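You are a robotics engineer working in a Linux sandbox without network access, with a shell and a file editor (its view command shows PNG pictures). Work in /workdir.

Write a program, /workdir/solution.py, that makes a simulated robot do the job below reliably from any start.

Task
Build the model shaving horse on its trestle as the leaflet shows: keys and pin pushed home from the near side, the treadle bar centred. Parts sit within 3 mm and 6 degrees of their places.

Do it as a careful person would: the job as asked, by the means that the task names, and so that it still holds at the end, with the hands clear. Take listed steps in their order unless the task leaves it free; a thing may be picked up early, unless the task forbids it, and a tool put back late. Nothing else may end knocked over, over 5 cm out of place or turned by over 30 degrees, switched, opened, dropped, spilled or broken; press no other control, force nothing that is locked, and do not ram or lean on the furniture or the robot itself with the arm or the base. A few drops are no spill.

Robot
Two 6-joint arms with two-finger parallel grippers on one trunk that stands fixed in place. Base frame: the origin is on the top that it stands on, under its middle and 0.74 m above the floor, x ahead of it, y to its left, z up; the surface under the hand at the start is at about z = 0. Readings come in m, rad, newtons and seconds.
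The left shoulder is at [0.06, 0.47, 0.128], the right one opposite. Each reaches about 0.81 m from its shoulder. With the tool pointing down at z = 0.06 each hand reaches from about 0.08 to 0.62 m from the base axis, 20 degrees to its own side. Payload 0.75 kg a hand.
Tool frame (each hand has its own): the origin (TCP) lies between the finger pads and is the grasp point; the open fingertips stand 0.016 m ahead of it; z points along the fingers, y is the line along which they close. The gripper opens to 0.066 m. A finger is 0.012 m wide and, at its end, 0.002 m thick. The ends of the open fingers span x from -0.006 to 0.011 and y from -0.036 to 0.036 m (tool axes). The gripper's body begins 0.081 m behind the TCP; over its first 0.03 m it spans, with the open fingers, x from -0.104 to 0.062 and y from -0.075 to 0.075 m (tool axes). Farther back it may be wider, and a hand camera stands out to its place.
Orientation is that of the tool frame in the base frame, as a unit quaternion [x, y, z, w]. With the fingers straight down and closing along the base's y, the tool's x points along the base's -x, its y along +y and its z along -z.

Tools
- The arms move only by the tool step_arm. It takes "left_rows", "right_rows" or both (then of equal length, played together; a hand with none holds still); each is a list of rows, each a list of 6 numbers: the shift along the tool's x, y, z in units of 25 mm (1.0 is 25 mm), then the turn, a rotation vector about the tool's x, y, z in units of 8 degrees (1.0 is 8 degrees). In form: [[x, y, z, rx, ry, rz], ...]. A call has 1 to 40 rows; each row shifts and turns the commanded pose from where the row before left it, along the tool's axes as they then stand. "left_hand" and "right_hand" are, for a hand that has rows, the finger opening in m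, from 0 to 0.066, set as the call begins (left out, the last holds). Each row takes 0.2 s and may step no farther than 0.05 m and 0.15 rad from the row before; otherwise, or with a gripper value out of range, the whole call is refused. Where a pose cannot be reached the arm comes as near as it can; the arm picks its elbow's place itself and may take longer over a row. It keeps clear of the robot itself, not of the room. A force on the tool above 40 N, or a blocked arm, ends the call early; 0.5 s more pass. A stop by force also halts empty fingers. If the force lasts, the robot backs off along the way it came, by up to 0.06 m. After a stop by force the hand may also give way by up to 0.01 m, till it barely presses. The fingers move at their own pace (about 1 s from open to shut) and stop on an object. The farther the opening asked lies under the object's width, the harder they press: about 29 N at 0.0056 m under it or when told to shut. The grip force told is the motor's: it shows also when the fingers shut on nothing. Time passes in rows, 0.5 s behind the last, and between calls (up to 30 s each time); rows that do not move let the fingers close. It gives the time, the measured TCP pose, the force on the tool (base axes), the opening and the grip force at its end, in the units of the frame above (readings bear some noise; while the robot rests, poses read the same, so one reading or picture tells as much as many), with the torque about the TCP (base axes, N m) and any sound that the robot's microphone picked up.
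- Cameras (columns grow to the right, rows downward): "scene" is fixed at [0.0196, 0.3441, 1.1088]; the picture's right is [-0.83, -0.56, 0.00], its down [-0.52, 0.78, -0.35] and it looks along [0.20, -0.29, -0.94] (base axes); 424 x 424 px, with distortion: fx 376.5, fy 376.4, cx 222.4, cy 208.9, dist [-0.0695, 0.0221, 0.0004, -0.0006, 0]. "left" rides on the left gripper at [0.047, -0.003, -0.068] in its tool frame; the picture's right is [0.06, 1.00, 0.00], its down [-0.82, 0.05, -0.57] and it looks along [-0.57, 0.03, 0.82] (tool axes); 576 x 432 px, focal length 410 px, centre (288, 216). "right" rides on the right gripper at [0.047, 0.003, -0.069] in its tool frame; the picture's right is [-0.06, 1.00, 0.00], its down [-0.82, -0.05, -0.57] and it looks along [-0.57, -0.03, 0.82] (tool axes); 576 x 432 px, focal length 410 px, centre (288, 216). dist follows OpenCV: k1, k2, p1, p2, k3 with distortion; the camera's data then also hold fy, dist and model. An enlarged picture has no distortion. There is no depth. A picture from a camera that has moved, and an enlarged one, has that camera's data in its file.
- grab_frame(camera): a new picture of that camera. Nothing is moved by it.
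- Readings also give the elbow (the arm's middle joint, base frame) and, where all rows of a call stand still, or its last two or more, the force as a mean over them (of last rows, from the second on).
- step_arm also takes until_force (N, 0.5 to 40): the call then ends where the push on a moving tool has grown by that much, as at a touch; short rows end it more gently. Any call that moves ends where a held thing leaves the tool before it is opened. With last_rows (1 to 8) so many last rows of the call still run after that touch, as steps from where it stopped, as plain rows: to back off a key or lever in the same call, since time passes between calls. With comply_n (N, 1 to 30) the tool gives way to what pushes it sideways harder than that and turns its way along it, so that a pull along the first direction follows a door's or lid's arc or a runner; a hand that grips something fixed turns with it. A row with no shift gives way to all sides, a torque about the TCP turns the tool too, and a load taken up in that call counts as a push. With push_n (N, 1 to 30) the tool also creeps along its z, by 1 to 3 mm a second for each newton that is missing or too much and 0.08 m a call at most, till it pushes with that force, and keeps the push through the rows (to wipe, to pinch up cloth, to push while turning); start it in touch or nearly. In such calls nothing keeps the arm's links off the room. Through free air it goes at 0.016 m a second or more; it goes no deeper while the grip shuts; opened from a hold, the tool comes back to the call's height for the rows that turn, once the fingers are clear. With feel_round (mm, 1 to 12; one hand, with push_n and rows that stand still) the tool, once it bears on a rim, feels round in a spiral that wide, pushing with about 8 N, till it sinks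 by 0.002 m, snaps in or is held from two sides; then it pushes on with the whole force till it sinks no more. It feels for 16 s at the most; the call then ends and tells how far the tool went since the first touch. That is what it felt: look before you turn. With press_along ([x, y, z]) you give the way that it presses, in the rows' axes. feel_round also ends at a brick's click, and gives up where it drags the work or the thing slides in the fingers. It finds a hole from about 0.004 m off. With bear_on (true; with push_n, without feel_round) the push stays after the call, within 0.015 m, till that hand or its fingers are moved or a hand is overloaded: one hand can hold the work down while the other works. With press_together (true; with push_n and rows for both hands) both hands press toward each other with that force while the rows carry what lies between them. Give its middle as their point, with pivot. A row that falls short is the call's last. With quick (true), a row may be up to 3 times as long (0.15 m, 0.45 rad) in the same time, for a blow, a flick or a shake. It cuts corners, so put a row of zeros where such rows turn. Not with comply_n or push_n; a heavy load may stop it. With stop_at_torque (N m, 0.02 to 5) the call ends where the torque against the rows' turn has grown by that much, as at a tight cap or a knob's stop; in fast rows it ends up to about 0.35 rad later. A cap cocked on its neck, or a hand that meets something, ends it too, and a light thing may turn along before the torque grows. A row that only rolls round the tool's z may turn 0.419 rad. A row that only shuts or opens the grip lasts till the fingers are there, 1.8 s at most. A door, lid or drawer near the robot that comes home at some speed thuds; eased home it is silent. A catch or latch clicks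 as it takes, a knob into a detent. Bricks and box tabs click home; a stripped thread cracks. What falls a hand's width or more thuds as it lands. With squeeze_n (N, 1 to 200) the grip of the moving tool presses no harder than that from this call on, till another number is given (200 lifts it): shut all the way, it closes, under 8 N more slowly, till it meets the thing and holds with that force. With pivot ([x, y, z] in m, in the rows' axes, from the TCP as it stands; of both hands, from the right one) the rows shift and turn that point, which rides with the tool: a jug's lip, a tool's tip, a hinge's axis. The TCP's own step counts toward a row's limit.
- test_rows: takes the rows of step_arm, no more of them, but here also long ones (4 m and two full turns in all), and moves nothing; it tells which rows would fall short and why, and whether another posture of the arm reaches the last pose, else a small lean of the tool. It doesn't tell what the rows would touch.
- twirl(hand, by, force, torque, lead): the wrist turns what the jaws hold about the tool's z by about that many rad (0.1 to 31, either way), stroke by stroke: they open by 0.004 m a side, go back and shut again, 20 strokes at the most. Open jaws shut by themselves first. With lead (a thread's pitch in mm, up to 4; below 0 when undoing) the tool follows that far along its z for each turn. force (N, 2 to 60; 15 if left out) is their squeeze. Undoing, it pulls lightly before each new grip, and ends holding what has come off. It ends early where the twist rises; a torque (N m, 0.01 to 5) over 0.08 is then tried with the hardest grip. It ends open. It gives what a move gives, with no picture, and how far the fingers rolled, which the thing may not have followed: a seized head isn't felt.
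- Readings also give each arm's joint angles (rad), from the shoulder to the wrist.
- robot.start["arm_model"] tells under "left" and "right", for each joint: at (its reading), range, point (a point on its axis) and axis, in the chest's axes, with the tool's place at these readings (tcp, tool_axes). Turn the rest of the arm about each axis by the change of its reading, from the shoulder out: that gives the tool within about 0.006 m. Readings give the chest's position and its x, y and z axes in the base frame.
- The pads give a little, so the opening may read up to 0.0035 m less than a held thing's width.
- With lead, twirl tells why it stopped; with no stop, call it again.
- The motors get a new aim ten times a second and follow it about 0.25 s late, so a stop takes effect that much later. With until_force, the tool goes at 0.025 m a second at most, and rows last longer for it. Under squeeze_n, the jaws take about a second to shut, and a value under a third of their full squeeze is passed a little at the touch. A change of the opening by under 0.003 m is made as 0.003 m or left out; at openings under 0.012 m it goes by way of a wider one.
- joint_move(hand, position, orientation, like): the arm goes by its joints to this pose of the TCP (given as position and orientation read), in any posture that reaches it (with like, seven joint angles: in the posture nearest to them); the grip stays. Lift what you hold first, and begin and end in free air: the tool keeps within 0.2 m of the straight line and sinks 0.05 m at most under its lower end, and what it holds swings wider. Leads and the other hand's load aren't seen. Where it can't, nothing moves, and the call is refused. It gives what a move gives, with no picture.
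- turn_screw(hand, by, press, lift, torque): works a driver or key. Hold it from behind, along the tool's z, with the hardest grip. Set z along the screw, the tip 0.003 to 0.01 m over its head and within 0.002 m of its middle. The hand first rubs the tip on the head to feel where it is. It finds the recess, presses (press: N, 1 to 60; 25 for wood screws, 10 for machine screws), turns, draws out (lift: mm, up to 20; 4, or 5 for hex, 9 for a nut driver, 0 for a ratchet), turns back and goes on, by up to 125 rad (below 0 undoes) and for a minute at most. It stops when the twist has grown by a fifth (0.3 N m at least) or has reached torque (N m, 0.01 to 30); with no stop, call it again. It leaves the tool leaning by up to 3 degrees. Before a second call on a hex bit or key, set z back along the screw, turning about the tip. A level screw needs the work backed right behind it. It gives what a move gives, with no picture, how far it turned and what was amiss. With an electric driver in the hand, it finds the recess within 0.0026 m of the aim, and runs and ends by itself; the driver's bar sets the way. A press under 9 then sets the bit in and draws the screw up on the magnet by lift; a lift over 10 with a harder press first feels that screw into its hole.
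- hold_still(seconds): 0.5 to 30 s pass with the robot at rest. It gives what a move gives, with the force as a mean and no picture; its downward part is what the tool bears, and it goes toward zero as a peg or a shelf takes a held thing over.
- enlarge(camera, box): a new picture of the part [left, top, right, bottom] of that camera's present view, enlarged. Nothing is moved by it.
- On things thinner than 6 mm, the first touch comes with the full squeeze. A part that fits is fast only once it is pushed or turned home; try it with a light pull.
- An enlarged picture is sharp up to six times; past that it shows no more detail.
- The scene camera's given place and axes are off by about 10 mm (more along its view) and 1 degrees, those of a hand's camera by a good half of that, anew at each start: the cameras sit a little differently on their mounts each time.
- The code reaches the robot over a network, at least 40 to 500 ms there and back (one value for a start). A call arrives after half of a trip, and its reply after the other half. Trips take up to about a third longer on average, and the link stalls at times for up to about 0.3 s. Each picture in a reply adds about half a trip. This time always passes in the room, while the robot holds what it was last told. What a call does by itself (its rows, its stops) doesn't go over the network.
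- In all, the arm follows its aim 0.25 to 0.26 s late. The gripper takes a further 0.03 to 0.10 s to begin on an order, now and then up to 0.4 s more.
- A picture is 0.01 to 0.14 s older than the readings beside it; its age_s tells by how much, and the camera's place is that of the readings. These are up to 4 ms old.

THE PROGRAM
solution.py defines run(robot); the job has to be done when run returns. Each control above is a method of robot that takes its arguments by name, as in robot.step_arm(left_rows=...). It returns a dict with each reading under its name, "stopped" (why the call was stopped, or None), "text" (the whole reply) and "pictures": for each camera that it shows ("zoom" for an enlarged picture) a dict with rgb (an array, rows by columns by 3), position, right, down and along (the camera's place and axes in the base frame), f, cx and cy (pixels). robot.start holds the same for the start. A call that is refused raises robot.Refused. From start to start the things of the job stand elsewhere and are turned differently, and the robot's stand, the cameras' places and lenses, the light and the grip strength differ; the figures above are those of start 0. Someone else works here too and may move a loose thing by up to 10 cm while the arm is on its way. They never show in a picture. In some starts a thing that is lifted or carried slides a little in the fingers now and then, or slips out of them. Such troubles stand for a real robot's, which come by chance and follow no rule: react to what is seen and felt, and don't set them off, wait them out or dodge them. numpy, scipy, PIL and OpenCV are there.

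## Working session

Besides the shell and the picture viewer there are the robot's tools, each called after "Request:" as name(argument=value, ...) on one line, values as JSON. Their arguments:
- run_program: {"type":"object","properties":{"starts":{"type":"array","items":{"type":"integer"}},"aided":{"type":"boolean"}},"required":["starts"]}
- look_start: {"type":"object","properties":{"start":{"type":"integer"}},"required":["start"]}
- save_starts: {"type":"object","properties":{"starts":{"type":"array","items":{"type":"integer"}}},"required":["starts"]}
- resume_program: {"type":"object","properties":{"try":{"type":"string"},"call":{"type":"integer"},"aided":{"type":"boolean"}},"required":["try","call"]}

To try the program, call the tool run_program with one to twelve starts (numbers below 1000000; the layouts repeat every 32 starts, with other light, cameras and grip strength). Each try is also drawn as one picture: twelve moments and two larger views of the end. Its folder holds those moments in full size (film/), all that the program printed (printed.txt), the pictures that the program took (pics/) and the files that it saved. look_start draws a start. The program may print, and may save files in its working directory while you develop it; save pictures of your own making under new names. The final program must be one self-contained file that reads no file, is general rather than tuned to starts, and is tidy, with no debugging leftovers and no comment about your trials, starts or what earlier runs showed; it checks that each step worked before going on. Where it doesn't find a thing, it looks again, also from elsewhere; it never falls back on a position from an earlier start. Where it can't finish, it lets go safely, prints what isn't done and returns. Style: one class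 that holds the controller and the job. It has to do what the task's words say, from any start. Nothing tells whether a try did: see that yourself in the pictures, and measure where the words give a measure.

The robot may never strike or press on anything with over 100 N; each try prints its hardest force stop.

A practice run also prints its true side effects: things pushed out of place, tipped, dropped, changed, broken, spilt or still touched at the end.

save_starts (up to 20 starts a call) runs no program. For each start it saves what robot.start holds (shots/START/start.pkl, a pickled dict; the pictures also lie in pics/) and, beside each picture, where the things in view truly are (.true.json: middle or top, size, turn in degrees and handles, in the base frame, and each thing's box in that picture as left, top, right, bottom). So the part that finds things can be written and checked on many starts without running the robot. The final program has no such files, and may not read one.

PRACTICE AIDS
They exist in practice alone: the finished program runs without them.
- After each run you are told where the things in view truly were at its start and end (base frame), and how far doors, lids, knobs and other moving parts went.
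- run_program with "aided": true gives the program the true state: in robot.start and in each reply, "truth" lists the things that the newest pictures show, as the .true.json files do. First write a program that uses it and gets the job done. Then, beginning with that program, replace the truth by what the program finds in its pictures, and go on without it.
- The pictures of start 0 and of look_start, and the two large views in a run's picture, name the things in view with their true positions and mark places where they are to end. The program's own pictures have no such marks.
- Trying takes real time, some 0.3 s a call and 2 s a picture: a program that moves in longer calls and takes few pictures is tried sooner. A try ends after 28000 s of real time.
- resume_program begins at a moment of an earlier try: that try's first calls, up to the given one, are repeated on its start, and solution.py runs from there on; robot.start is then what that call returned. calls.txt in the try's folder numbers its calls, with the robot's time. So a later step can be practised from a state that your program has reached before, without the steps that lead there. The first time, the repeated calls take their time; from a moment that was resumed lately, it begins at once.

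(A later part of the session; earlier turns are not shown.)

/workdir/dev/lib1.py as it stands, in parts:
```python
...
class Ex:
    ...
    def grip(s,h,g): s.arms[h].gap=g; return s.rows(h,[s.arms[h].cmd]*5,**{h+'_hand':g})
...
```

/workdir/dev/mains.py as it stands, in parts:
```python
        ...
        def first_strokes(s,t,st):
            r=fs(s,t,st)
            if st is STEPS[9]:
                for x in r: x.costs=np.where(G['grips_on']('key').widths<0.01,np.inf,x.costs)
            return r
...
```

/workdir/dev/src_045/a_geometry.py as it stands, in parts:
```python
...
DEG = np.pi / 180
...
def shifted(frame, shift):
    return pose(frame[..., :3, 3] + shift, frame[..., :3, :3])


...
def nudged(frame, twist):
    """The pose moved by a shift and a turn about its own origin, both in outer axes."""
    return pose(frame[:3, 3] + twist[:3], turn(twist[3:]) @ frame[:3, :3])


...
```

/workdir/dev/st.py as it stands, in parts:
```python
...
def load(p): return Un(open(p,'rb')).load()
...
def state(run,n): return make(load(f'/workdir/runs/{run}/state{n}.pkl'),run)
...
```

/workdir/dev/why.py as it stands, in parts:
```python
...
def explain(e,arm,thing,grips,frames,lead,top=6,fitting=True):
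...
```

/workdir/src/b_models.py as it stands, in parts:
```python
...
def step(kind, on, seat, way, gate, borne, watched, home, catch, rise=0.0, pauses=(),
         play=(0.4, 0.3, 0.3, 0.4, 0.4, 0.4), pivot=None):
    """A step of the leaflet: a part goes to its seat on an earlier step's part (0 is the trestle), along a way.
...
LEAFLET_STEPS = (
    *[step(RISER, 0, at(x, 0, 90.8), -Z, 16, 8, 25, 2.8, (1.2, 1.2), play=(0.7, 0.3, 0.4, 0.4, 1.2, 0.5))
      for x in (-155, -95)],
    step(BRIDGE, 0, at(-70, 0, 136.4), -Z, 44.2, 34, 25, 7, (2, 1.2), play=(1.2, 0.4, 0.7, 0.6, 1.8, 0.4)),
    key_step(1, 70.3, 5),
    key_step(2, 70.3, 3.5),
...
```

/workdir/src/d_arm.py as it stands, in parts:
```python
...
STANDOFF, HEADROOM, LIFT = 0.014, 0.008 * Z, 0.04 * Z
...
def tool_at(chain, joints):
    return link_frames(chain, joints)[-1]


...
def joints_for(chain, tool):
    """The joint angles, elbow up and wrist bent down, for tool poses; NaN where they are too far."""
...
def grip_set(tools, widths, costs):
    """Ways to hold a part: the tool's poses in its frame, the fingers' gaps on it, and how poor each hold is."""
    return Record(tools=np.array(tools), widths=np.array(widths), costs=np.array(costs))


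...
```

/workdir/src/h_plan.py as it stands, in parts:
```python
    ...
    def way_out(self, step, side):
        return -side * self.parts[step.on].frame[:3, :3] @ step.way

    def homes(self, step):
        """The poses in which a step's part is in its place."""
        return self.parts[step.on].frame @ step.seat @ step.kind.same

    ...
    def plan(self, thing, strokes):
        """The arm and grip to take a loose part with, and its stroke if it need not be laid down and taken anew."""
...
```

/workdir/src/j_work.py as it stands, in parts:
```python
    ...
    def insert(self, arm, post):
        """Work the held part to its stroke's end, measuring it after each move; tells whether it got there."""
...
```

View /workdir/runs/047_start410655/film.png

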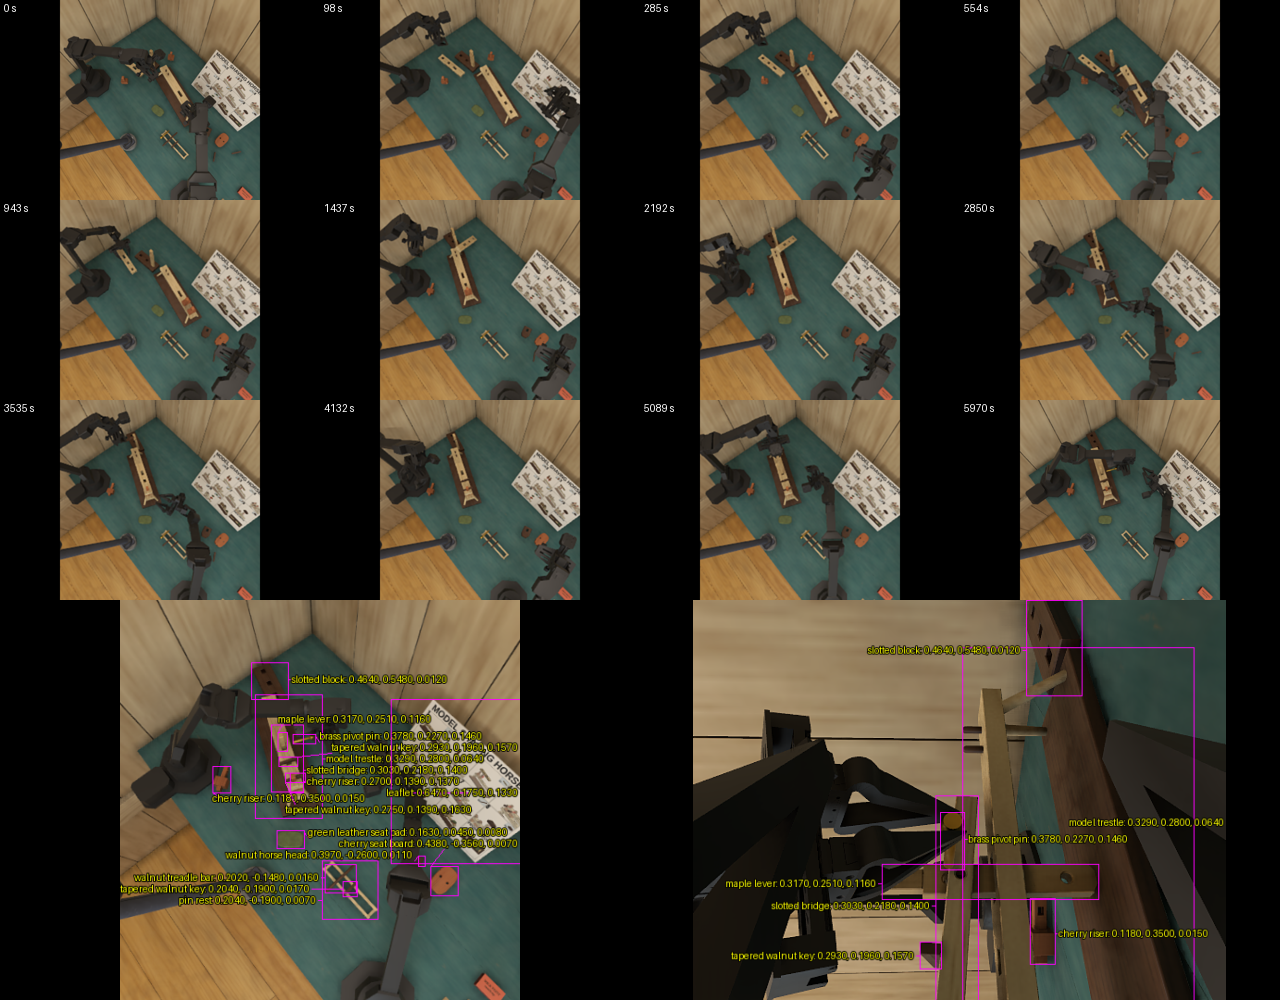

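```bash
cd /workdir && sed -n 160,275p runs/047_start410655/log.txt | sed -E 's/^\[([0-9]+) [0-9]+s\] */\1 /; s/ +/ /g' | cut -c1-210; sed -n 430,450p runs/047_start410655/calls.txt | cut -c1-200
```

```text
293 === checkpoint 293 bridge
293 > inspect bridge:loose@[33. 41.1 0.3]
299 - locate #33 sh 0.92 there True m 254 d [-0.3 0. 0. ][ 0. -0. 0.1] arm [ 0.3 -0. -0.5][-0.1 0.1 0. ] 
299 - locate #34 sh 0.78 there True m 171 d [-0.4 0.1 0. ][ 0. -0. 0.1] arm [ 0.4 -0. -0.5][-0.1 0.1 -0. ] 
299 < inspect True (8s)
299 - plan bridge:loose@[32.9 41.1 0.3] L cost 3.3 at [ 4.9 0. 14.9] z [-0.1 0.7 -0.7] w 44 side 1 end 0 
299 > pick L bridge:loose@[32.9 41.1 0.3]
303 - locate #35 sh 0.85 there True m 188 d [ 0.4 0.1 -0. ][-0.1 0. -0.1] arm [-0.4 -0.1 0.1][ 0.4 -0.1 0. ] 
305 - approach True L left [-0.2 -0.1 0.6][ 0.1 -0.2 -0.1] 
306 - glide True L by [ -2.1 14.1 -13.4] left [1.3 0.8 0.9][-0. -0.1 -0.1] 
307 - locate #36 sh 0.74 there True m 138 d [-0. -0.1 -0.1][0.1 0.1 0. ] arm [0. 0. 0.1][-0. -0. -0.] 
309 - approach True L left [-0.7 1.4 -0.5][0.1 0.3 0.2] 
311 - approach True L left [-0.1 0.3 -0.3][0.1 0.1 0.2] 
314 - squeeze True gap 43.4 
315 - glide True L by [ 0. 0. 40.] left [ 1.4 -0.6 0.8][ 0. 0.1 -0.2] 
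316 < pick True (14s)
318 STOP stopped in row 6 (left hand): the held thing left the tool; the commanded pose is now the measured one
318 - travel False L 
320 === checkpoint 320 bridge
320 > search bridge:lost@[34.8 38.5 12.3]
326 - find True bridge:loose@[35.5 40. 0.3] 
326 < search True (6s)
326 > inspect bridge:loose@[35.5 40. 0.3]
329 - locate #37 sh 0.92 there True m 253 d [-0.8 -0.3 0. ][ 0.1 -0.1 0.2] arm [ 0.8 0.4 -0.4][-0.1 0.2 0.1] 
329 - locate #38 sh 0.79 there True m 170 d [-0.8 -0.5 0. ][ 0.1 -0.1 0.3] arm [ 0.8 0.6 -0.6][-0.2 0.2 0.1] 
329 < inspect True 
329 - plan bridge:loose@[35.5 40. 0.3] L cost 5.3 at [-13.6 0. 18.3] z [-0.1 0.6 -0.8] w 44 side 1 end 0 
329 > pick L bridge:loose@[35.5 40. 0.3]
333 - locate #39 sh 0.84 there True m 117 d [ 0.6 -0.4 -0. ][-0. -0. -0.3] arm [-0.6 0.4 0.8][0.2 0.1 0. ] 
335 - approach True L left [-0.1 0. -0.4][ 0. -0.1 0.1] 
336 - glide True L by [ -3.1 12. -16.1] left [-1.3 1.3 -1.9][-0. 0.5 -0. ] 
337 - locate #40 sh 0.78 there True m 107 d [-0. 0.4 -0.1][-0.1 0.1 0.1] arm [ 0. -0. 0.2][ 0. -0. -0.] 
339 - approach True L left [-2.8 3.6 -5.7][ 0.1 1.2 -0.2] 
341 - approach True L left [-2.5 2.7 -5. ][0.1 1. 0.3] 
344 - squeeze True gap 43.4 
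345 - glide True L by [ 0. 0. 40.] left [ 1.4 -1.2 3. ][-0.1 -0.6 -0.1] 
346 - fit_grip sh 0.77 gain 0.26 gap 43.4 [-0.8 0.1 0.5][0.2 0. 0.3]#41 
346 < pick True (18s)
350 - look_on eyes [-9.3 -9.3 18.8] [ 5.9 -22.2 1.2] (8s)
352 > insert L
358 - fit_grip sh 0.79 gain 0.50 gap 43.4 [0.2 0. 1.4][ 0. -2.5 0. ]#42 
358 - measure True #43 sh 0.74/0.74 hits [226. 296. 254.][ 0. 502. 516.] arm [ 0.5 -0.6 -0.5][ 0.1 -0.5 -0.1] grip [1.6 0.1 2.6][ 0. -2.8 0.2] creep 1.5 
358 - progress depth 55.3 off [ 0.4 -2.7 0. ] ang [ 0. 1.8 -0.3] ERR [-0.4 -0.8 0.1] 
358 - well_held False [0.6 0. 3.3][ 0.1 -2.9 -0.1] 
358 < insert False (12s)
358 - progress depth 55.3 off [ 0.4 -2.7 0. ] ang [ 0. 1.8 -0.3] ERR [-0.4 -0.8 0.1] 
358 - well_held False [0.6 0. 3.3][ 0.1 -2.9 -0.1] 
358 > put_down L
364 - fit_grip sh 0.81 gain 0.56 gap 43.4 [ 1.4 -0. 2.6][ 0. -2.6 -0. ]#44 
366 - approach True L left [ 0.3 -0.2 -0.4][0.1 0.1 0.1] 
367 - glide True L by [ 0.3 -0.2 -14.4] left [-0.8 0.2 -6.4][ 0.1 0.3 -0.2] 
367 > release L loose
371 - glide True L by [ 2.7 21.1 33.9] left [-0.6 0.5 1.8][-0.1 -0.4 -0.2] 
371 < release 
371 < put_down (23s)
380 - find_trestle True #45 sh 0.87 [42. 3.8] 78.2 (11s)
381 === checkpoint 381 bridge
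381 > inspect bridge:loose@[32.8 46.5 -0.1]
386 - locate #46 sh 0.93 there True m 257 d [-1.2 -0.4 0.1][ 0. -0.1 0.1] arm [ 1.2 0.4 -2.8][0. 0.3 0.1] 
386 - locate #47 sh 0.78 there True m 169 d [-1.2 -0. 0.1][-0. -0.1 -0. ] arm [ 1.2 0. -2.7][0.2 0.4 0. ] 
386 < inspect True 
386 - plan bridge:loose@[32.7 46.4 -0. ] L cost 5.7 at [-15.7 0. 15.6] z [-0.1 -0.6 -0.8] w 44 side 1 end 0 
386 > pick L bridge:loose@[32.7 46.4 -0. ]
390 - locate #48 sh 0.88 there True m 138 d [0.6 0.5 0.1][0. 0. 0.] arm [-0.6 -0.5 -2.7][-0.1 -0.2 -0. ] 
392 - approach True L left [ 0.2 0.5 -0.6][0. 0.2 0.2] 
393 - glide True L by [ -1.4 -11.5 -16.5] left [-0.3 -0. 0.7][ 0. -0.3 -0.2] 
394 - locate #49 sh 0.85 there True m 120 d [ 0.1 -0.8 -0. ][-0.1 -0.1 -0. ] arm [-0. 0. 0.][0. 0. 0.] 
396 - approach True L left [ 0. -0.3 -1.2][-0. 0.3 -0.1] 
398 - approach True L left [-1.2 -0.6 -0.7][ 0. 0.1 -0.2] 
401 - squeeze True gap 43.4 
402 - glide True L by [ 0. 0. 40.] left [1.3 0.6 1.3][-0.3 0. 0.3] 
403 - fit_grip sh 0.81 gain 0.19 gap 43.4 [-0.2 -0.1 0.2][-0.5 0.1 -0.3]#50 
403 < pick True (16s)
407 - look_on eyes [ -9.1 -15.7 14.2] [ 11.5 -19.9 1.2] (8s)
409 > insert L
414 - fit_grip sh 0.80 gain 0.54 gap 43.4 [0.4 0. 1.5][ 0.2 -3.3 0.1]#51 
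414 - measure True #52 sh 0.74/0.72 hits [228. 255. 240.][ 0. 609. 500.] arm [-1. -0.1 -0.7][-0. -0.5 -0. ] grip [1.5 0.1 2.6][ 0.3 -3.8 0.3] creep 0.5 
414 - progress depth 59.1 off [-3.6 1. 0. ] ang [-0.1 3.1 -0.6] ERR [-0.6 -0.7 -0.4] 
415 - glide True L by [1.2 2.5 2.1] left [-1.6 -2.3 -5.9][ 0.2 0.5 -0.2] 
417 - approach True L left [-1.7 -3.3 -4.8][ 0. 0.2 -0. ] 
419 - approach True L left [-0.6 1.2 5.3][-0.1 -0.3 -0.1] 
421 - approach True L left [ 0.1 0.1 -7.9][ 0.6 0.6 -0.1] 
423 - approach True L left [-0.9 1.4 4.8][ 0. -0.1 -0.2] 
425 - approach True L left [-0.1 1.1 0.1][0.1 0.1 0.2] 
430 - fit_grip sh 0.80 gain 0.20 gap 43.4 [ 0.2 -0. 0.3][ 0.1 -1. -0. ]#53 
430 - measure True #54 sh 0.73/0.72 hits [232. 280. 286.][ 0. 499. 544.] arm [ 0. -0.5 -0.3][ 0.1 -0. 0. ] grip [ 0.5 -0. 0.1][ 0.1 -1.1 -0. ] creep 0.3 
430 - progress depth 47.1 off [-1.2 0.1 0. ] ang [-0.1 1.1 -0.2] ERR [-0.6 -0.6 -0.5] 
430 - well_held False [-0.7 0.1 2.9][-0.1 -4.7 0.1] 
430 < insert False (32s)
430 - progress depth 47.1 off [-1.2 0.1 0. ] ang [-0.1 1.1 -0.2] ERR [-0.6 -0.6 -0.5] 
431 - glide True L by [0. 0. 4.6] left [0.6 0.2 6.9][-0.7 -0.7 0.1] 
431 - well_held False [-0.7 0.1 2.9][-0.1 -4.7 0.1] 
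431 > put_down L
435 STOP stopped in row 4 (left hand): the force on the tool passed its limit at 40 N (the readings are from after the stop); the commanded pose is now the measured one
435 - travel False L 
437 STOP stopped in row 4 (left hand): the force on the tool passed its limit at 40 N (the readings are from after the stop); the commanded pose is now the measured one
437 - travel False L 
439 STOP stopped in row 4 (left hand): the force on the tool passed its limit at 40 N (the readings are from after the stop); the commanded pose is now the measured one
439 - travel False L 
441 STOP stopped in row 21 (left hand): the force on the tool passed its limit at 40 N (the readings are from after the stop); the commanded pose is now the measured one
441 - travel False L (7s)
443 STOP stopped in row 14 (left hand): the force on the tool passed its limit at 43 N (the readings are from after the stop); the commanded pose is now the measured one
443 - travel False L 
446 - fit_grip sh 0.06 gain 0.13 gap 38.7 [-18. 0.1 -21.4][ 0.1 -3.5 0.3]#55 
448 STOP stopped in row 3 (left hand): the force on the tool passed its limit at 48 N (the readings are from after the stop); the commanded pose is now the measured one
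448 - approach False L left [ -9.8 -0.1 -30.3][0.1 4. 0.6] 
449 STOP stopped in row 10 (left hand): the force on the tool passed its limit at 46 N (the readings are from after the stop); the commanded pose is now the measured one
449 - glide False L by [ -9.8 -0.1 -44.3] left [-10.5 2.1 -44.1][0.4 5.1 0.2] 
449 > release L lost
453 - glide True L by [-1.6 1.9 39.9] left [ 0.5 0.2 -2.8][ 0.1 0.5 -0.4] 
453 < release 
453 < put_down (62s)
461 - find_trestle True #56 sh 0.70 [33.4 28. ] 67.4 (10s)
462 === checkpoint 462 bridge
462 > search bridge:lost@[46.9 44.5 5.9]
470 - find False bridge:loose 
430 1085.9 s enlarge
431 1089.9 s step_arm
432 1090.9 s joint_move
433 1094.5 s step_arm
434 1099.2 s joint_move
435 1100.8 s step_arm
436 1105.1 s joint_move
437 1106.6 s step_arm
438 1110.4 s joint_move
439 1111.9 s step_arm
440 1116.0 s joint_move
441 1121.0 s step_arm
442 1125.0 s joint_move
443 1128.6 s step_arm
444 1132.5 s joint_move
445 1141.2 s step_arm
446 1141.5 s grab_frame
447 1144.9 s step_arm
448 1146.2 s step_arm
449 1149.0 s step_arm
450 1150.1 s step_arm
```

```bash
cd /workdir && sed -n 1,150p src/f_class.py; sed -n 200,301p src/f_class.py
```

```text
# ---------------------------------------------------------------- the controller and the job

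class HorseBuilder:
    """Drives both arms, keeps track of where everything is, and builds the model."""

    def __init__(self, robot):
        self.robot = robot
        self.random = np.random.default_rng(0)
        self.arms = [self.new_arm(name, side) for name, side in zip(HANDS, (-1, 1))]
        self.things = [Record(kind=each, frame=None, state='loose', failures=0, relays=0, pinches=0, not_at=[])
                       for each in KIT]
        self.trestle = self.things[0]
        self.trestle.state = 'built'
        self.parts = [self.trestle] + [None] * len(LEAFLET_STEPS)
        self.walls = np.array([0.62, 0.555])
        self.unexplored = [box((0.2, -2, 0), (2, 2, 0.2)), box((-1, -0.33, 0), (2, 0.33, 0.2)),
                           box((0.49, -2, 0), (2, 0.2, 0.27))]
        self.take_readings(robot.start, True)

    @property
    def built(self):
        return [part for part in self.parts if part and part.state == 'built']

    # ------------------------------------------------------------ moving

    def new_arm(self, name, side):
        drawn = Record(side=side, base=pose((0.06, -side * 0.47, 0.128)), offsets=np.zeros(6), flange=np.eye(4))
        arm = Record(name=name, side=side, drawn=drawn, chain=changed(drawn, flange=at(x=3.3)), fix=np.eye(4),
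                     doubt=1.0, load=None, way=np.ones(6), slack=np.zeros((2, 6)), troubles=[])
        arm.mount = inverse(read_tool(self.robot.start, name) @ arm.chain.flange) @ make_view(
            self.robot.start['pictures'][name]).frame
        return arm

    def take_readings(self, reply, reset):
        for arm in self.arms:
            tool, joints = read_tool(reply, arm.name), np.array(reply[f'{arm.name}_joint angles'])[JOINT_SLOTS]
            rates, miss = tool_rates(arm.drawn, joints)[:3], tool[:3, 3] - tool_at(arm.drawn, joints)[:3, 3]
            arm.joints = joints + rates.T @ np.linalg.solve(rates @ rates.T + 0.04 * np.eye(3), miss)
            arm.gap, arm.reading = reply[f'{arm.name}_finger_gap'], list(reply[f'{arm.name}_joint angles'])
            if reset:
                arm.command, arm.aim = tool, arm.joints

    @staticmethod
    def tool(arm):
        """Where an arm's tool truly is, as far as is known."""
        return arm.fix @ tool_at(arm.chain, arm.joints)

    @staticmethod
    def posture(arm, tool):
        return joints_for(arm.chain, inverse(arm.fix) @ tool)

    def other(self, arm):
        return self.arms[arm is self.arms[0]]

    @staticmethod
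    def lag(arm, joints, resting=False):
        """How far friction and weight leave each joint off its command, after its last move or when it is to rest."""
        reach = length(place(inverse(arm.drawn.base) @ tool_at(arm.drawn, joints), -0.08 * Z)[:2])
        back, forth = arm.slack + [[0.003, 0.012 + 0.06 * reach, 0.015, 0.003, 0.003, 0.003],
                                   [-0.003, 0.002, -0.004, -0.003, -0.003, -0.003]]
        return forth + (back - forth) * (NO_CREEP if resting else arm.way < 0)

    @staticmethod
    def learn_lag(arm, start):
        """Learn the joints' friction from what an arm in free air, coming from a posture, lacks of its aim."""
        miss = np.clip(arm.joints - arm.aim, -0.02, 0.02)
        telling = (((arm.joints - start) * arm.way > 0.0015) | (miss * arm.way < 0)) & (arm.aim < WAIST_STOP - 0.005)
        miss *= np.clip(np.abs(miss) / 0.006, 0.5, 0.9) * telling
        arm.slack = np.clip(arm.slack + miss * [arm.way < 0, arm.way > 0], -0.03, 0.03)
        arm.aim = arm.aim + miss

    def command_for(self, arm, joints, resting):
        return tool_at(arm.drawn, np.minimum(joints - self.lag(arm, joints, resting), WAIST_STOP))

    def rows_to(self, arm, joints, resting=False):
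        """The rows that take an arm's command to where it brings the joints to a posture."""
        twist, rows = twist_between(arm.command, self.command_for(arm, joints, resting)), []
        count = int(max(length(twist[:3]) / 0.049, length(twist[3:]) / 0.147)) + 1
        for _ in range(count):
            back = arm.command[:3, :3].T
            rows.append(np.r_[back @ twist[:3] / 0.025, back @ twist[3:] / (8 * DEG)] / count)
            arm.command = nudged(arm.command, twist / count)
        return rows

    def follow(self, arm, postures, opening=None, rest=3, **options):
        """Lead an arm through postures and ease off so that it does not creep on; tells whether nothing stopped it."""
        rows = []
        for joints in postures:
            change = joints - arm.aim
            arm.way, arm.aim = np.where(np.abs(change) > 1e-4, np.sign(change), arm.way), joints
            rows += self.rows_to(arm, joints)
        rows += [np.zeros(6)] * rest + self.rows_to(arm, arm.aim, True)
        if opening is not None:
            options[f'{arm.name}_hand'] = float(np.clip(opening, 0, WIDE_OPEN))
        for batch in np.array_split(rows, (len(rows) + 39) // 40):
            reply = self.robot.step_arm(**{f'{arm.name}_rows': batch.tolist()}, **options)
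            self.take_readings(reply, bool(reply['stopped']))
            if 'leant on' in reply['text']:
                arm.troubles.append(arm.joints)
            if reply['stopped'] or 'out of reach' in reply['text']:
                arm.troubles.append(arm.joints)
                if not reply['stopped']:
                    self.renew_command(arm)
                return False
        return True

    def glide(self, arm, tool, pace=0.008):
        """Move a tool straight to a pose, by what it lacks of it; tells whether nothing stopped it."""
        start = self.tool(arm)
        twist = twist_between(start, tool)
        count = int(max(length(twist[:3]) / pace, length(twist[3:]) / 0.04)) + 1
        tools = np.array([nudged(start, twist * (k + 1) / count) for k in range(count)])
        changes = self.posture(arm, tools) - arm.joints
        if not np.abs(changes).max() < 1.5:
            return False
        changes[:, (np.abs(changes).max(0) < 0.0015) & (changes[-1] * arm.way < 0)] = 0
        return self.follow(arm, arm.joints + np.clip(arm.aim - arm.joints, -0.004, 0.004) + changes)

    def approach(self, arm, tool, way, free=True):
        """Back off a little and come to a pose along a way, so that the joints' friction acts the same each time."""
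        goal = self.posture(arm, tool)
        run = goal - self.posture(arm, shifted(tool, -5 * MM * way))
        if not np.abs(np.r_[run, goal - arm.joints]).max() < 0.5 or np.any(goal > WAIST_STOP + 0.01):
            return False
        run = np.sign(np.where(np.abs(run) > 0.001, run, arm.way)) * np.maximum(np.abs(run), RUN_UP)
        for postures in (line_of(arm.joints, goal - run, 0.02), goal - run * np.linspace(0.75, 0, 4)[:, None]):
            start = arm.joints
            if not self.follow(arm, postures):
                return False
            if free:
                self.learn_lag(arm, start)
        return True

    def settle(self, arm, tool, way, within=1.2 * MM, tries=4):
        """Come to a pose in free air along a way, and again if the joints' friction leaves too much over."""
        for _ in range(tries):
            if not self.approach(arm, tool, way):
                return False
            if gap_between(self.tool(arm), tool)[0] < within:
                break
        return True

    def wiggle(self, arm, tool, way, radius):
        """Press toward a pose while circling about it, so that a part finds its way past a rim."""
        shares = np.linspace(0, 1, 25)
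        ring = spin(way, 6 * np.pi * shares) @ unit(np.cross(way, X + Y + Z))
        postures = self.posture(arm, shifted(tool, ring * radius * np.sin(np.pi * shares)[:, None]))
        return np.abs(postures - arm.joints).max() < 0.5 and self.follow(arm, postures)
        return boxes

    @staticmethod
    def tool_balls(arm):
        """Balls that cover a hand and what it holds, in the tool's frame."""
        balls = [HAND_BALLS, finger_balls(arm.gap)]
        if arm.load:
            balls.append(np.c_[place(arm.grip, arm.load.kind.balls[:, :3]), arm.load.kind.balls[:, 3]])
        return np.concatenate(balls)

    def balls(self, arm, joints=None):
        return arm_balls(arm.chain, arm.joints if joints is None else joints, self.tool_balls(arm))

    def travel(self, arm, goal, opening=None):
        """Take an arm to a posture through free air; tells whether it got there."""
        boxes, balls, beside = self.obstacles(), self.tool_balls(arm), self.balls(self.other(arm))
        if opening is not None:
            balls = np.r_[balls, finger_balls(opening)]
        ends = np.array([arm.joints, goal])
        if joint_room(goal) < -0.01:
            return False
        if opening is None and np.abs(goal - arm.joints).max() < 0.04:
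            return True
        rooms = free_room(arm.chain, ends, balls, boxes, beside).min(1)

        def is_free(postures):
            nearness = np.abs(postures[:, None] - ends).max(-1)
            wanted = np.minimum(0.025, (rooms - 0.003 + 0.06 * nearness).min(1))
            room = free_room(arm.chain, postures, balls, boxes, beside).min(1)
            return (room > wanted) & (wrist_radius(postures) > 0.1)

        path = find_path(arm.joints, goal, is_free, self.random)
        if path is None:
            return False
        arm.slack, arm.fix, arm.doubt = arm.slack / 2, np.eye(4), 1.0
        self.renew_command(arm)
        lines = [line_of(a, b, 0.08) for a, b in zip([arm.joints] + path, path)]
        if not self.follow(arm, np.concatenate(lines), opening):
            return False
        self.learn_lag(arm, ([ends[0]] + path)[-2])
        return True

    def park(self, arm):
        """Take an arm up and aside, out of the other's way; tells whether it got there."""
        tool = pose((0.33, -arm.side * 0.38, 0.33), hand_axes(arm.side * 20 * DEG, 25 * DEG))
        return self.travel(arm, joints_for(arm.chain, tool))

    # ------------------------------------------------------------ looking

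    def look(self, arm, point=None, radius=None):
        """A view from an arm's camera, enlarged to a ball round a point if one is given."""
        camera = self.tool(arm) @ arm.mount
        if point is None:
            picture = self.robot.grab_frame(camera=arm.name)['pictures'][arm.name]
        else:
            whole = Record(frame=camera, **lens_of(self.robot.start['pictures'][arm.name]))
            pixel, depth = project(whole, point)
            half = np.clip(radius / depth * whole.focal / whole.size[1], 1 / 12, 0.5) * whole.size
            pixel = np.clip(pixel, half, whole.size - half)
            picture = self.robot.enlarge(camera=arm.name, box=[int(v) for v in (*(pixel - half), *(pixel + half))])
            picture = picture['pictures']['zoom']
        return self.placed(changed(make_view(picture), arm=arm, arms=[changed(each) for each in self.arms]))

    def placed(self, view):
        """A view with its camera and both hands where the arms' models put them when it was taken."""
        then = [changed(each, chain=arm.chain) for each, arm in zip(view.arms, self.arms)]
        own, other = then if view.arm is self.arms[0] else then[::-1]
        return changed(view, frame=self.tool(own) @ view.arm.mount, tool=self.tool(own), joints=own.joints,
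                       fix=own.fix, doubt=own.doubt, balls=arm_balls(other.chain, other.joints, HAND_BALLS),
                       blockers=[(fingers(each.gap, 7 * (each is other)), self.tool(each)) for each in then])

    def viewpoints(self, arm, point, grid, beside, glances=np.eye(4)):
        """Which of the rows of heading, dip, distance and roll let an arm's camera face a point, but for some glances.

        Gives their numbers, the camera's poses and the postures.
        """
        axes = spin(Z, grid[:, 0]) @ spin(Y, grid[:, 1]) @ spin(X, grid[:, 3])
        facing = pose(point - axes[:, :, 0] * grid[:, 2:3], axes @ np.c_[Y, Z, X] @ spin(X, -5 * DEG))
        cameras = facing[:, None] @ glances
        postures = joints_for(arm.chain, cameras @ inverse(arm.mount))
        keep = (joint_room(postures) > 0.03) & (wrist_radius(postures) > 0.11)
        balls = np.r_[self.tool_balls(arm), finger_balls(WIDE_OPEN)]
        keep[keep] = free_room(arm.chain, postures[keep], balls, self.obstacles(), beside).min(1) > 0.025
        return np.nonzero(keep)[0], cameras[keep], postures[keep]

    def watch(self, arm, point, dip, distance, swings=(0.0,), roll=0.0, subject=None):
        """Point an arm's camera at a point, as nearly in one of the wished ways as there is room for.

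        Swings are headings, counted from the arm's own toward the point. Only the subject may stand in the way.
        """
        offsets = np.array(list(itertools.product(np.arange(-60, 61, 20) * DEG, np.arange(-30, 31, 10) * DEG,
                                                  distance * np.array([0, -0.15, 0.15, 0.35]), CAMERA_ROLLS)))
        grid = np.concatenate([offsets + [self.heading(arm, point) + swing, dip, distance, roll] for swing in swings])
        numbers, cameras, postures = self.viewpoints(arm, point, grid, self.balls(self.other(arm)))
        costs = np.abs(offsets[numbers % len(offsets)]) @ [0.4, 1, 1 / distance, 0.12]
        for model, frame in self.solids([subject]) if subject else ():
            costs += thickness(model, frame, point, cameras[:, :3, 3]) > 0
        return any(self.travel(arm, postures[k], WIDE_OPEN) for k in np.argsort(costs)[:3])

    @staticmethod
    def heading(arm, point):
        return np.arctan2(*(point - arm.drawn.base[:3, 3])[1::-1])
```

```bash
cd /workdir && ls runs/047_start410655/pics | awk -F_ '$1>=424 && $1<=447' | grep png | tr '\n' ' '; ./ov 047_start410655 1 54 55
```

```text
429_left.png 434_right.png 440_zoom.png 444_left.png 
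```

View /tmp/m.png

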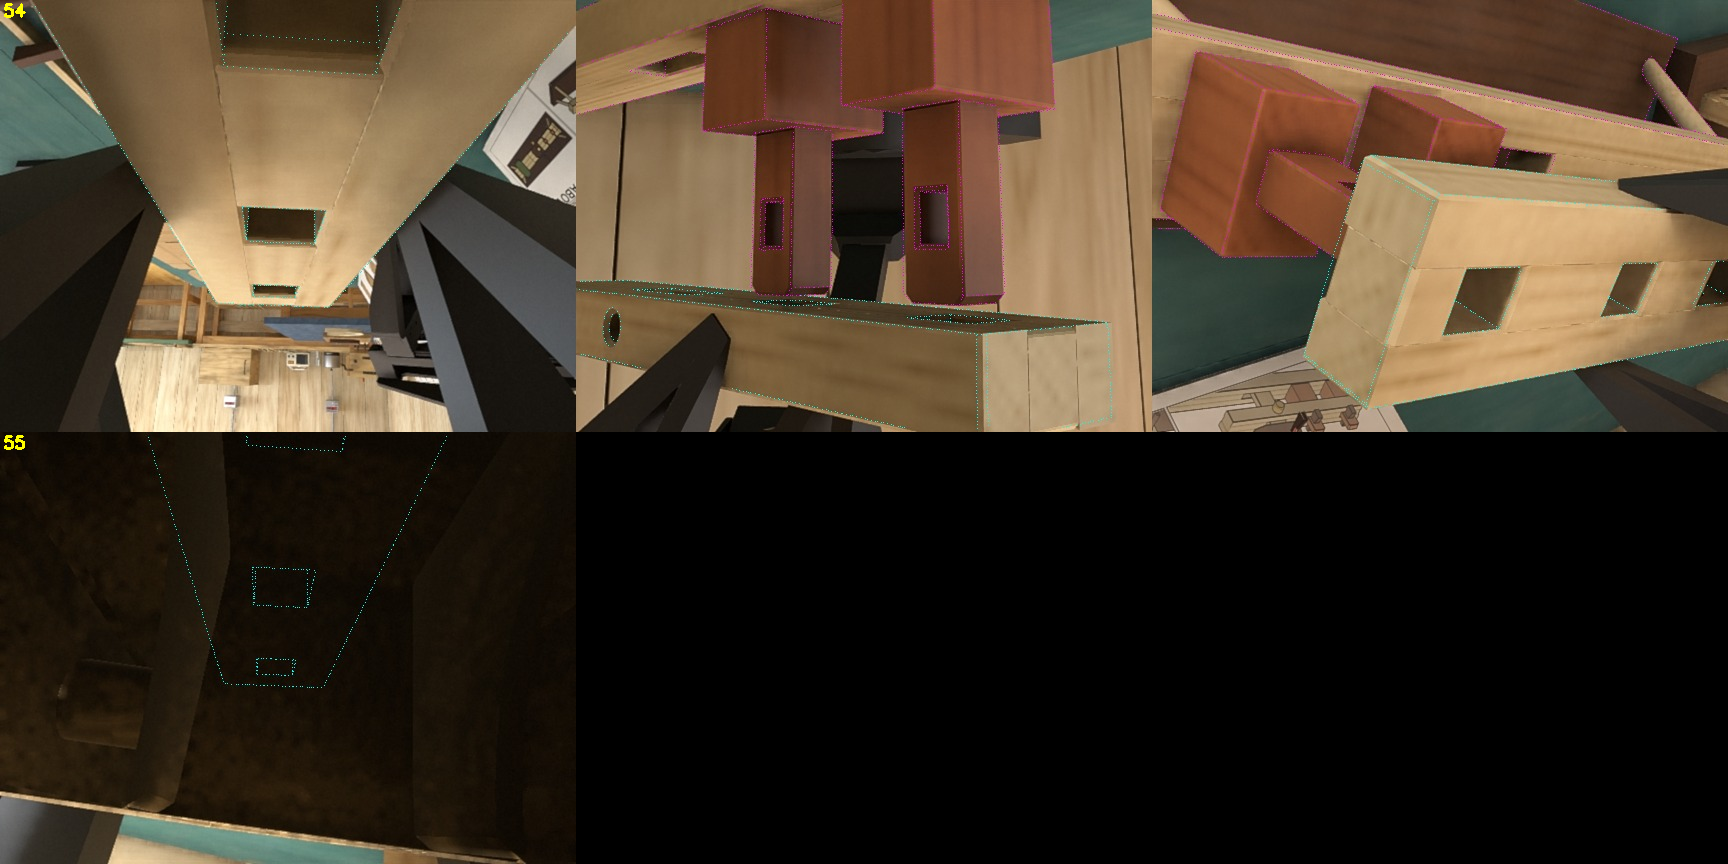

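```bash
cd /workdir && cat > /tmp/q6.py <<'E'
import sys; sys.path.insert(0,'/workdir/dev')
from why import *
np.set_printoptions(precision=2)
e=state('047_start410655',381); step=LEAFLET_STEPS[2]; th=e.parts[3]; a=e.arms[0]
mv=pickle.load(open('/workdir/runs/047_start410655/moves.pkl','rb'))
for m in mv:
    if 413<=m['n']<=443 and m['arm']=='left': print(m['n'],m['by'],m['j'].round(3),'aim',m['aim'].round(3),(tool_at(a.chain,m['j'])[:3,3]*1000).round(1),m['stop'])
fin=e.first_strokes(th,step); p=e.plan(th,fin); print(p.cost,p.arm.name,p.grip.tools[0][:3,3],[(s.arm.name,s.costs.min()) for s in fin])
g=p.grip.tools[0]
for d in (np.zeros(6),np.r_[-0.7e-3,0,2.9e-3,0,-4.7*DEG,0]):
    t=nudged(g,d); out=e.way_out(step,1)
    explain(e,a,th,grip_set([t],[0.044],[0.]),e.homes(step),out*(step.gate+STANDOFF)+HEADROOM)
    H=e.homes(step)[0]@t
    for h in (0,.02,.04,.066): print(h,joints_for(a.chain,shifted(H,h*Z)))
E
OMP_NUM_THREADS=1 timeout 300 python3 /tmp/q6.py
```

```text
415 glide [ 0.82  0.89  0.29  0.51  1.58 -0.84] aim [ 0.82  0.88  0.33  0.52  1.56 -0.85] [404.9 -43.8 220.4] False
416 approach [ 0.82  0.88  0.37  0.5   1.53 -0.86] aim [ 0.82  0.86  0.37  0.51  1.53 -0.86] [408.6 -44.7 200.4] False
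417 approach [ 0.82  0.83  0.43  0.52  1.51 -0.88] aim [ 0.82  0.83  0.44  0.52  1.5  -0.88] [404.9 -42.9 211.9] False
418 approach [ 0.81  0.83  0.46  0.5   1.49 -0.89] aim [ 0.82  0.83  0.44  0.51  1.5  -0.88] [408.4 -41.8 203. ] False
419 approach [ 0.82  0.82  0.5   0.52  1.46 -0.9 ] aim [ 0.82  0.82  0.49  0.52  1.47 -0.9 ] [403.7 -47.3 196.9] False
420 approach [ 0.81  0.84  0.42  0.51  1.51 -0.88] aim [ 0.82  0.83  0.44  0.51  1.5  -0.88] [407.1 -42.8 209. ] False
421 approach [ 0.82  0.81  0.48  0.52  1.47 -0.9 ] aim [ 0.82  0.82  0.49  0.52  1.47 -0.9 ] [403.1 -46.2 210. ] False
422 approach [ 0.82  0.84  0.43  0.51  1.5  -0.88] aim [ 0.82  0.83  0.44  0.51  1.5  -0.88] [407.8 -43.9 206.1] False
423 approach [ 0.82  0.82  0.5   0.52  1.45 -0.9 ] aim [ 0.82  0.82  0.49  0.52  1.47 -0.9 ] [404.  -47.5 197.3] False
424 approach [ 0.82  0.83  0.45  0.51  1.49 -0.88] aim [ 0.82  0.83  0.44  0.51  1.5  -0.88] [407.4 -43.9 206.3] False
425 approach [ 0.82  0.82  0.48  0.52  1.47 -0.9 ] aim [ 0.82  0.82  0.49  0.52  1.47 -0.9 ] [403.2 -47.2 202. ] False
431 glide [ 0.82  0.85  0.43  0.52  1.5  -0.89] aim [ 0.82  0.84  0.43  0.52  1.5  -0.89] [402.4 -47.3 199.8] False
435 travel [ 0.86  0.73  0.61  0.36  1.5  -0.83] aim [ 0.86  0.73  0.61  0.36  1.5  -0.83] [393.1 -22.1 199.5] True
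437 travel [ 0.81  0.65  0.75  0.38  1.49 -0.87] aim [ 0.81  0.65  0.75  0.38  1.49 -0.87] [402.9   7.7 197.7] True
439 travel [ 0.79  0.59  0.83  0.3   1.53 -0.77] aim [ 0.79  0.59  0.83  0.3   1.53 -0.77] [402.4  38.7 198.2] True
441 travel [ 0.44 -0.15  2.18  0.89  0.88 -1.7 ] aim [ 0.44 -0.15  2.18  0.89  0.88 -1.7 ] [328.7 213.  155.5] True
443 travel [ 0.04 -0.06  2.19  0.77  1.28 -2.35] aim [ 0.04 -0.06  2.19  0.77  1.28 -2.35] [324.9 330.9 121.5] True
6.037458194906899 left [-0.02  0.    0.02] [('left', np.float64(2.369173547411911)), ('right', np.float64(0.6864063582284184))]
left 1 reachable
 m1.4 at[-15.74   0.    15.55] z[-0.12 -0.6  -0.79] w44 jr0.157 q[ 0.81  0.71  0.88  0.61  1.19 -1.07] sm1 body[33.32 34.   33.32 32.81 33.24] (0) fing[ 7.14 24.23  1.38 27.03 15.  ]
0 [ 0.81  0.71  0.88  0.61  1.19 -1.07]
0.02 [ 0.81  0.71  0.8   0.59  1.25 -1.03]
0.04 [ 0.81  0.73  0.72  0.58  1.31 -0.99]
0.066 [ 0.81  0.76  0.56  0.57  1.42 -0.93]
left 0 reachable
0 [ 0.83  0.76  0.74  0.51  1.29 -0.98]
0.02 [ 0.83  0.78  0.65  0.5   1.36 -0.95]
0.04 [ 0.83  0.81  0.52  0.49  1.45 -0.9 ]
0.066 [0.83  nan  nan  nan  nan  nan]
```

```bash
cd /workdir && sed -n '15,40p' runs/047_start257/log.txt | cut -c1-170 | head -12; grep -n 'checkpoint' runs/047_start255/log.txt | tr '\n' ' ' | sed -E 's/\[[0-9]+ [0-9]+s\] +=== checkpoint//g'; for r in 261 268; do W=150 ./lg 047_start$r 95 500 '###|WOULD|up |plan|find |< pick|< inspect|STOP|release'; done
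```

```text
[95 317s]  - find True key:loose@[ 15.8 -34.1   0.5] (22s)
[95 332s]  - find True key:loose@[ 23.6 -29.    0.5] (15s)
[95 341s]  - find True key:loose@[ 45.2 -47.2   0.5] (10s)
[95 341s] < explore True  (341s)
[95 341s] ### TOPPLE
[95 341s] > inspect key:loose@[ 15.8 -34.1   0.5]
[100 352s]  - locate  #1 sh 0.73 there True m 59 d [-0.1  0.4  0. ][-0.  0. -0.] arm [ 0.1 -0.4 -1.2][-0.1  0.  -0. ] 
[100 352s]  - locate  #2 sh 0.49 there True m 23 d [ 0.4  0.8 -0. ][ 0.  -0.   3.5] arm [-0.4 -0.8  1.1][-0.2  0.1 -0.4] 
[100 352s] < inspect True  (11s)
[100 352s] lies [-0.  -0.1  1. ]
[100 360s] cost inf
[100 360s] > pick L key:loose@[ 15.8 -34.    0.5]
20: 95 riser 47: 133 riser 93: 194 riser 141: 258 bridge 190: 326 key 247: 402 key 261: 419 key 350: 530 key 365: 547 lever 390: 584 lever 471: 670 pin 518: 736 pin 562: 779 treadle bar 578: 810 treadle bar 602: 845 treadle bar 644: 905 treadle bar 686: 953 head 739: 1021 key 761: 1052 key 812: 1125 key 827: 1156 key 842: 1173 seat 864: 1202 seat 909: 1264 pad 989: 1350 key 1004: 1369 key 97 < inspect (12s)
97 plan pad:loose@[6.6 19.1 1.5] L cost 11.9 at [0. 10.3 -0.4] z [-0.8 -0.1 -0.6] w 54 relay (13s)
111 < pick (17s)
118 > release L lost
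122 < release 
122 ### RECOVER
131 find pad:loose@[10. -8.9 1.5] 
134 < inspect 
134 plan pad:loose@[10.1 -8.9 1.5] R cost 13.1 at [0. 8.3 1.1] z [-0.7 -0.3 -0.6] w 54 relay 
151 < pick (19s)
160 > release R lost
164 < release 
164 up 1.0
171 find pad:loose@[16.2 -2. -0.] 
174 < inspect 
174 plan pad:loose@[16.1 -2. -0.] R cost 2.2 at [0. 5. 19.5] z [-0.1 0.4 -0.9] w 54 side 1 end 0 
190 < pick (16s)
190 WOULD INSERT
197 > release R loose
201 < release 
201 up 1.0
201 ### FLIP
206 < inspect (6s)
206 plan pad:loose@[44.4 4.1 1.5] R cost 11.7 at [0. 7.9 -2.8] z [0.1 0.6 -0.8] w 54 relay 
222 < pick (14s)
229 > release R lost
233 < release 
233 ### RECOVER
241 find pad:loose@[15.3 -4. 1.5] 
244 < inspect 
244 plan pad:loose@[15.3 -4. 1.5] R cost 11.8 at [0. 8.3 1.1] z [-0.3 0.7 -0.6] w 54 relay 
259 < pick (13s)
266 > release R lost
270 < release 
270 up 1.0
277 find pad:loose@[14.1 -2.5 -0.] 
280 < inspect 
280 plan pad:loose@[14.1 -2.6 -0.] R cost 2.3 at [0. 6.5 18.8] z [-0.2 0.5 -0.9] w 54 side 1 end 0 
294 < pick (12s)
294 WOULD INSERT
301 > release R loose
305 < release 
305 up 1.0
305 ### FLIP
308 < inspect 
308 plan pad:loose@[43.4 -22.1 1.5] R cost 13.1 at [0. 6.4 -0.8] z [0.2 0.6 -0.8] w 54 relay 
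322 < pick (15s)
329 > release R lost
333 < release 
333 ### RECOVER
343 find pad:loose@[15.5 3.7 1.5] 
346 < inspect 
346 plan pad:loose@[15.5 3.7 1.5] R cost 11.6 at [0. 9.2 -1.7] z [-0.3 0.7 -0.7] w 54 relay 
362 < pick (15s)
369 > release R lost
373 < release 
373 up 1.0
381 find pad:loose@[42.6 -22. -0.] 
384 < inspect 
384 plan pad:loose@[42.6 -22.1 -0.] R cost 1.8 at [0. -3.4 20.1] z [0.1 0.3 -1.] w 54 side 1 end 0 
402 < pick (16s)
402 WOULD INSERT
408 > release R loose
412 < release 
412 up 1.0
96 < inspect (11s)
96 plan pad:loose@[13.8 29. 1.5] L cost 18.8 at [0. -1.7 -5.4] z [0.1 0.1 -1.] w 54 relay (6s)
113 < pick (22s)
120 > release L loose
124 < release 
127 < inspect 
127 plan pad:loose@[56.7 45.4 1.5] L cost 11.8 at [0. -7.4 0.1] z [0.5 -0.5 -0.7] w 54 relay 
143 < pick (18s)
156 > release L lost
160 < release 
160 ### RECOVER
169 find pad:loose@[15.7 -23.7 1.5] 
172 < inspect 
172 plan pad:loose@[15.7 -23.7 1.5] R cost 12.5 at [0. 7.9 -2.8] z [-0.3 -0.5 -0.8] w 54 relay 
186 < pick (14s)
192 > release R lost
196 < release 
196 up 1.0
204 find pad:loose@[21.8 -23. -0.] 
207 < inspect 
207 plan pad:loose@[21.8 -23. -0.] R cost 1.5 at [0. 0. 20.5] z [0. -0. -1.] w 54 side 1 end 0 
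221 < pick (11s)
221 WOULD INSERT
227 > release R loose
231 < release 
231 up 1.0
231 ### FLIP
234 < inspect 
234 plan pad:loose@[39.2 -47.4 1.5] R cost 10.7 at [0. 7.4 0.1] z [-0.7 0.1 -0.7] w 54 relay 
250 < pick (12s)
257 > release R lost
261 < release 
261 ### RECOVER
269 find pad:loose@[46.3 -26.2 1.5] 
272 < inspect 
272 plan pad:loose@[46.3 -26.2 1.5] R cost 10.8 at [0. -10.3 -0.4] z [0.2 0.8 -0.6] w 54 relay 
287 < pick (16s)
293 > release R lost
297 < release 
297 up 1.0
304 find pad:loose@[29.1 -44.5 0.] 
307 < inspect 
307 plan pad:loose@[29.1 -44.5 0.] R cost 1.5 at [0. 0. 20.5] z [-0. -0. -1.] w 54 side 1 end 0 
323 < pick (12s)
323 WOULD INSERT
329 > release R loose
333 < release 
333 up 1.0
333 ### FLIP
336 < inspect 
336 plan pad:loose@[44.3 -32.4 1.5] R cost 10.9 at [0. 6.4 -0.8] z [-0.2 0.6 -0.8] w 54 relay 
352 < pick (13s)
359 > release R lost
363 < release 
363 ### RECOVER
371 find pad:loose@[18.2 -19. 1.5] 
374 < inspect 
374 plan pad:loose@[18.2 -18.9 1.5] R cost 10.7 at [0. 8.3 1.1] z [-0.6 0.5 -0.6] w 54 relay 
388 < pick (15s)
395 > release R lost
399 < release 
399 up 1.0
406 find pad:loose@[27. -42.7 0.] 
409 < inspect 
409 plan pad:loose@[27. -42.7 0.] R cost 1.5 at [0. 0. 20.5] z [0. -0. -1.] w 54 side 1 end 0 
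423 < pick (11s)
423 WOULD INSERT
429 > release R loose
433 < release 
433 up 1.0
```

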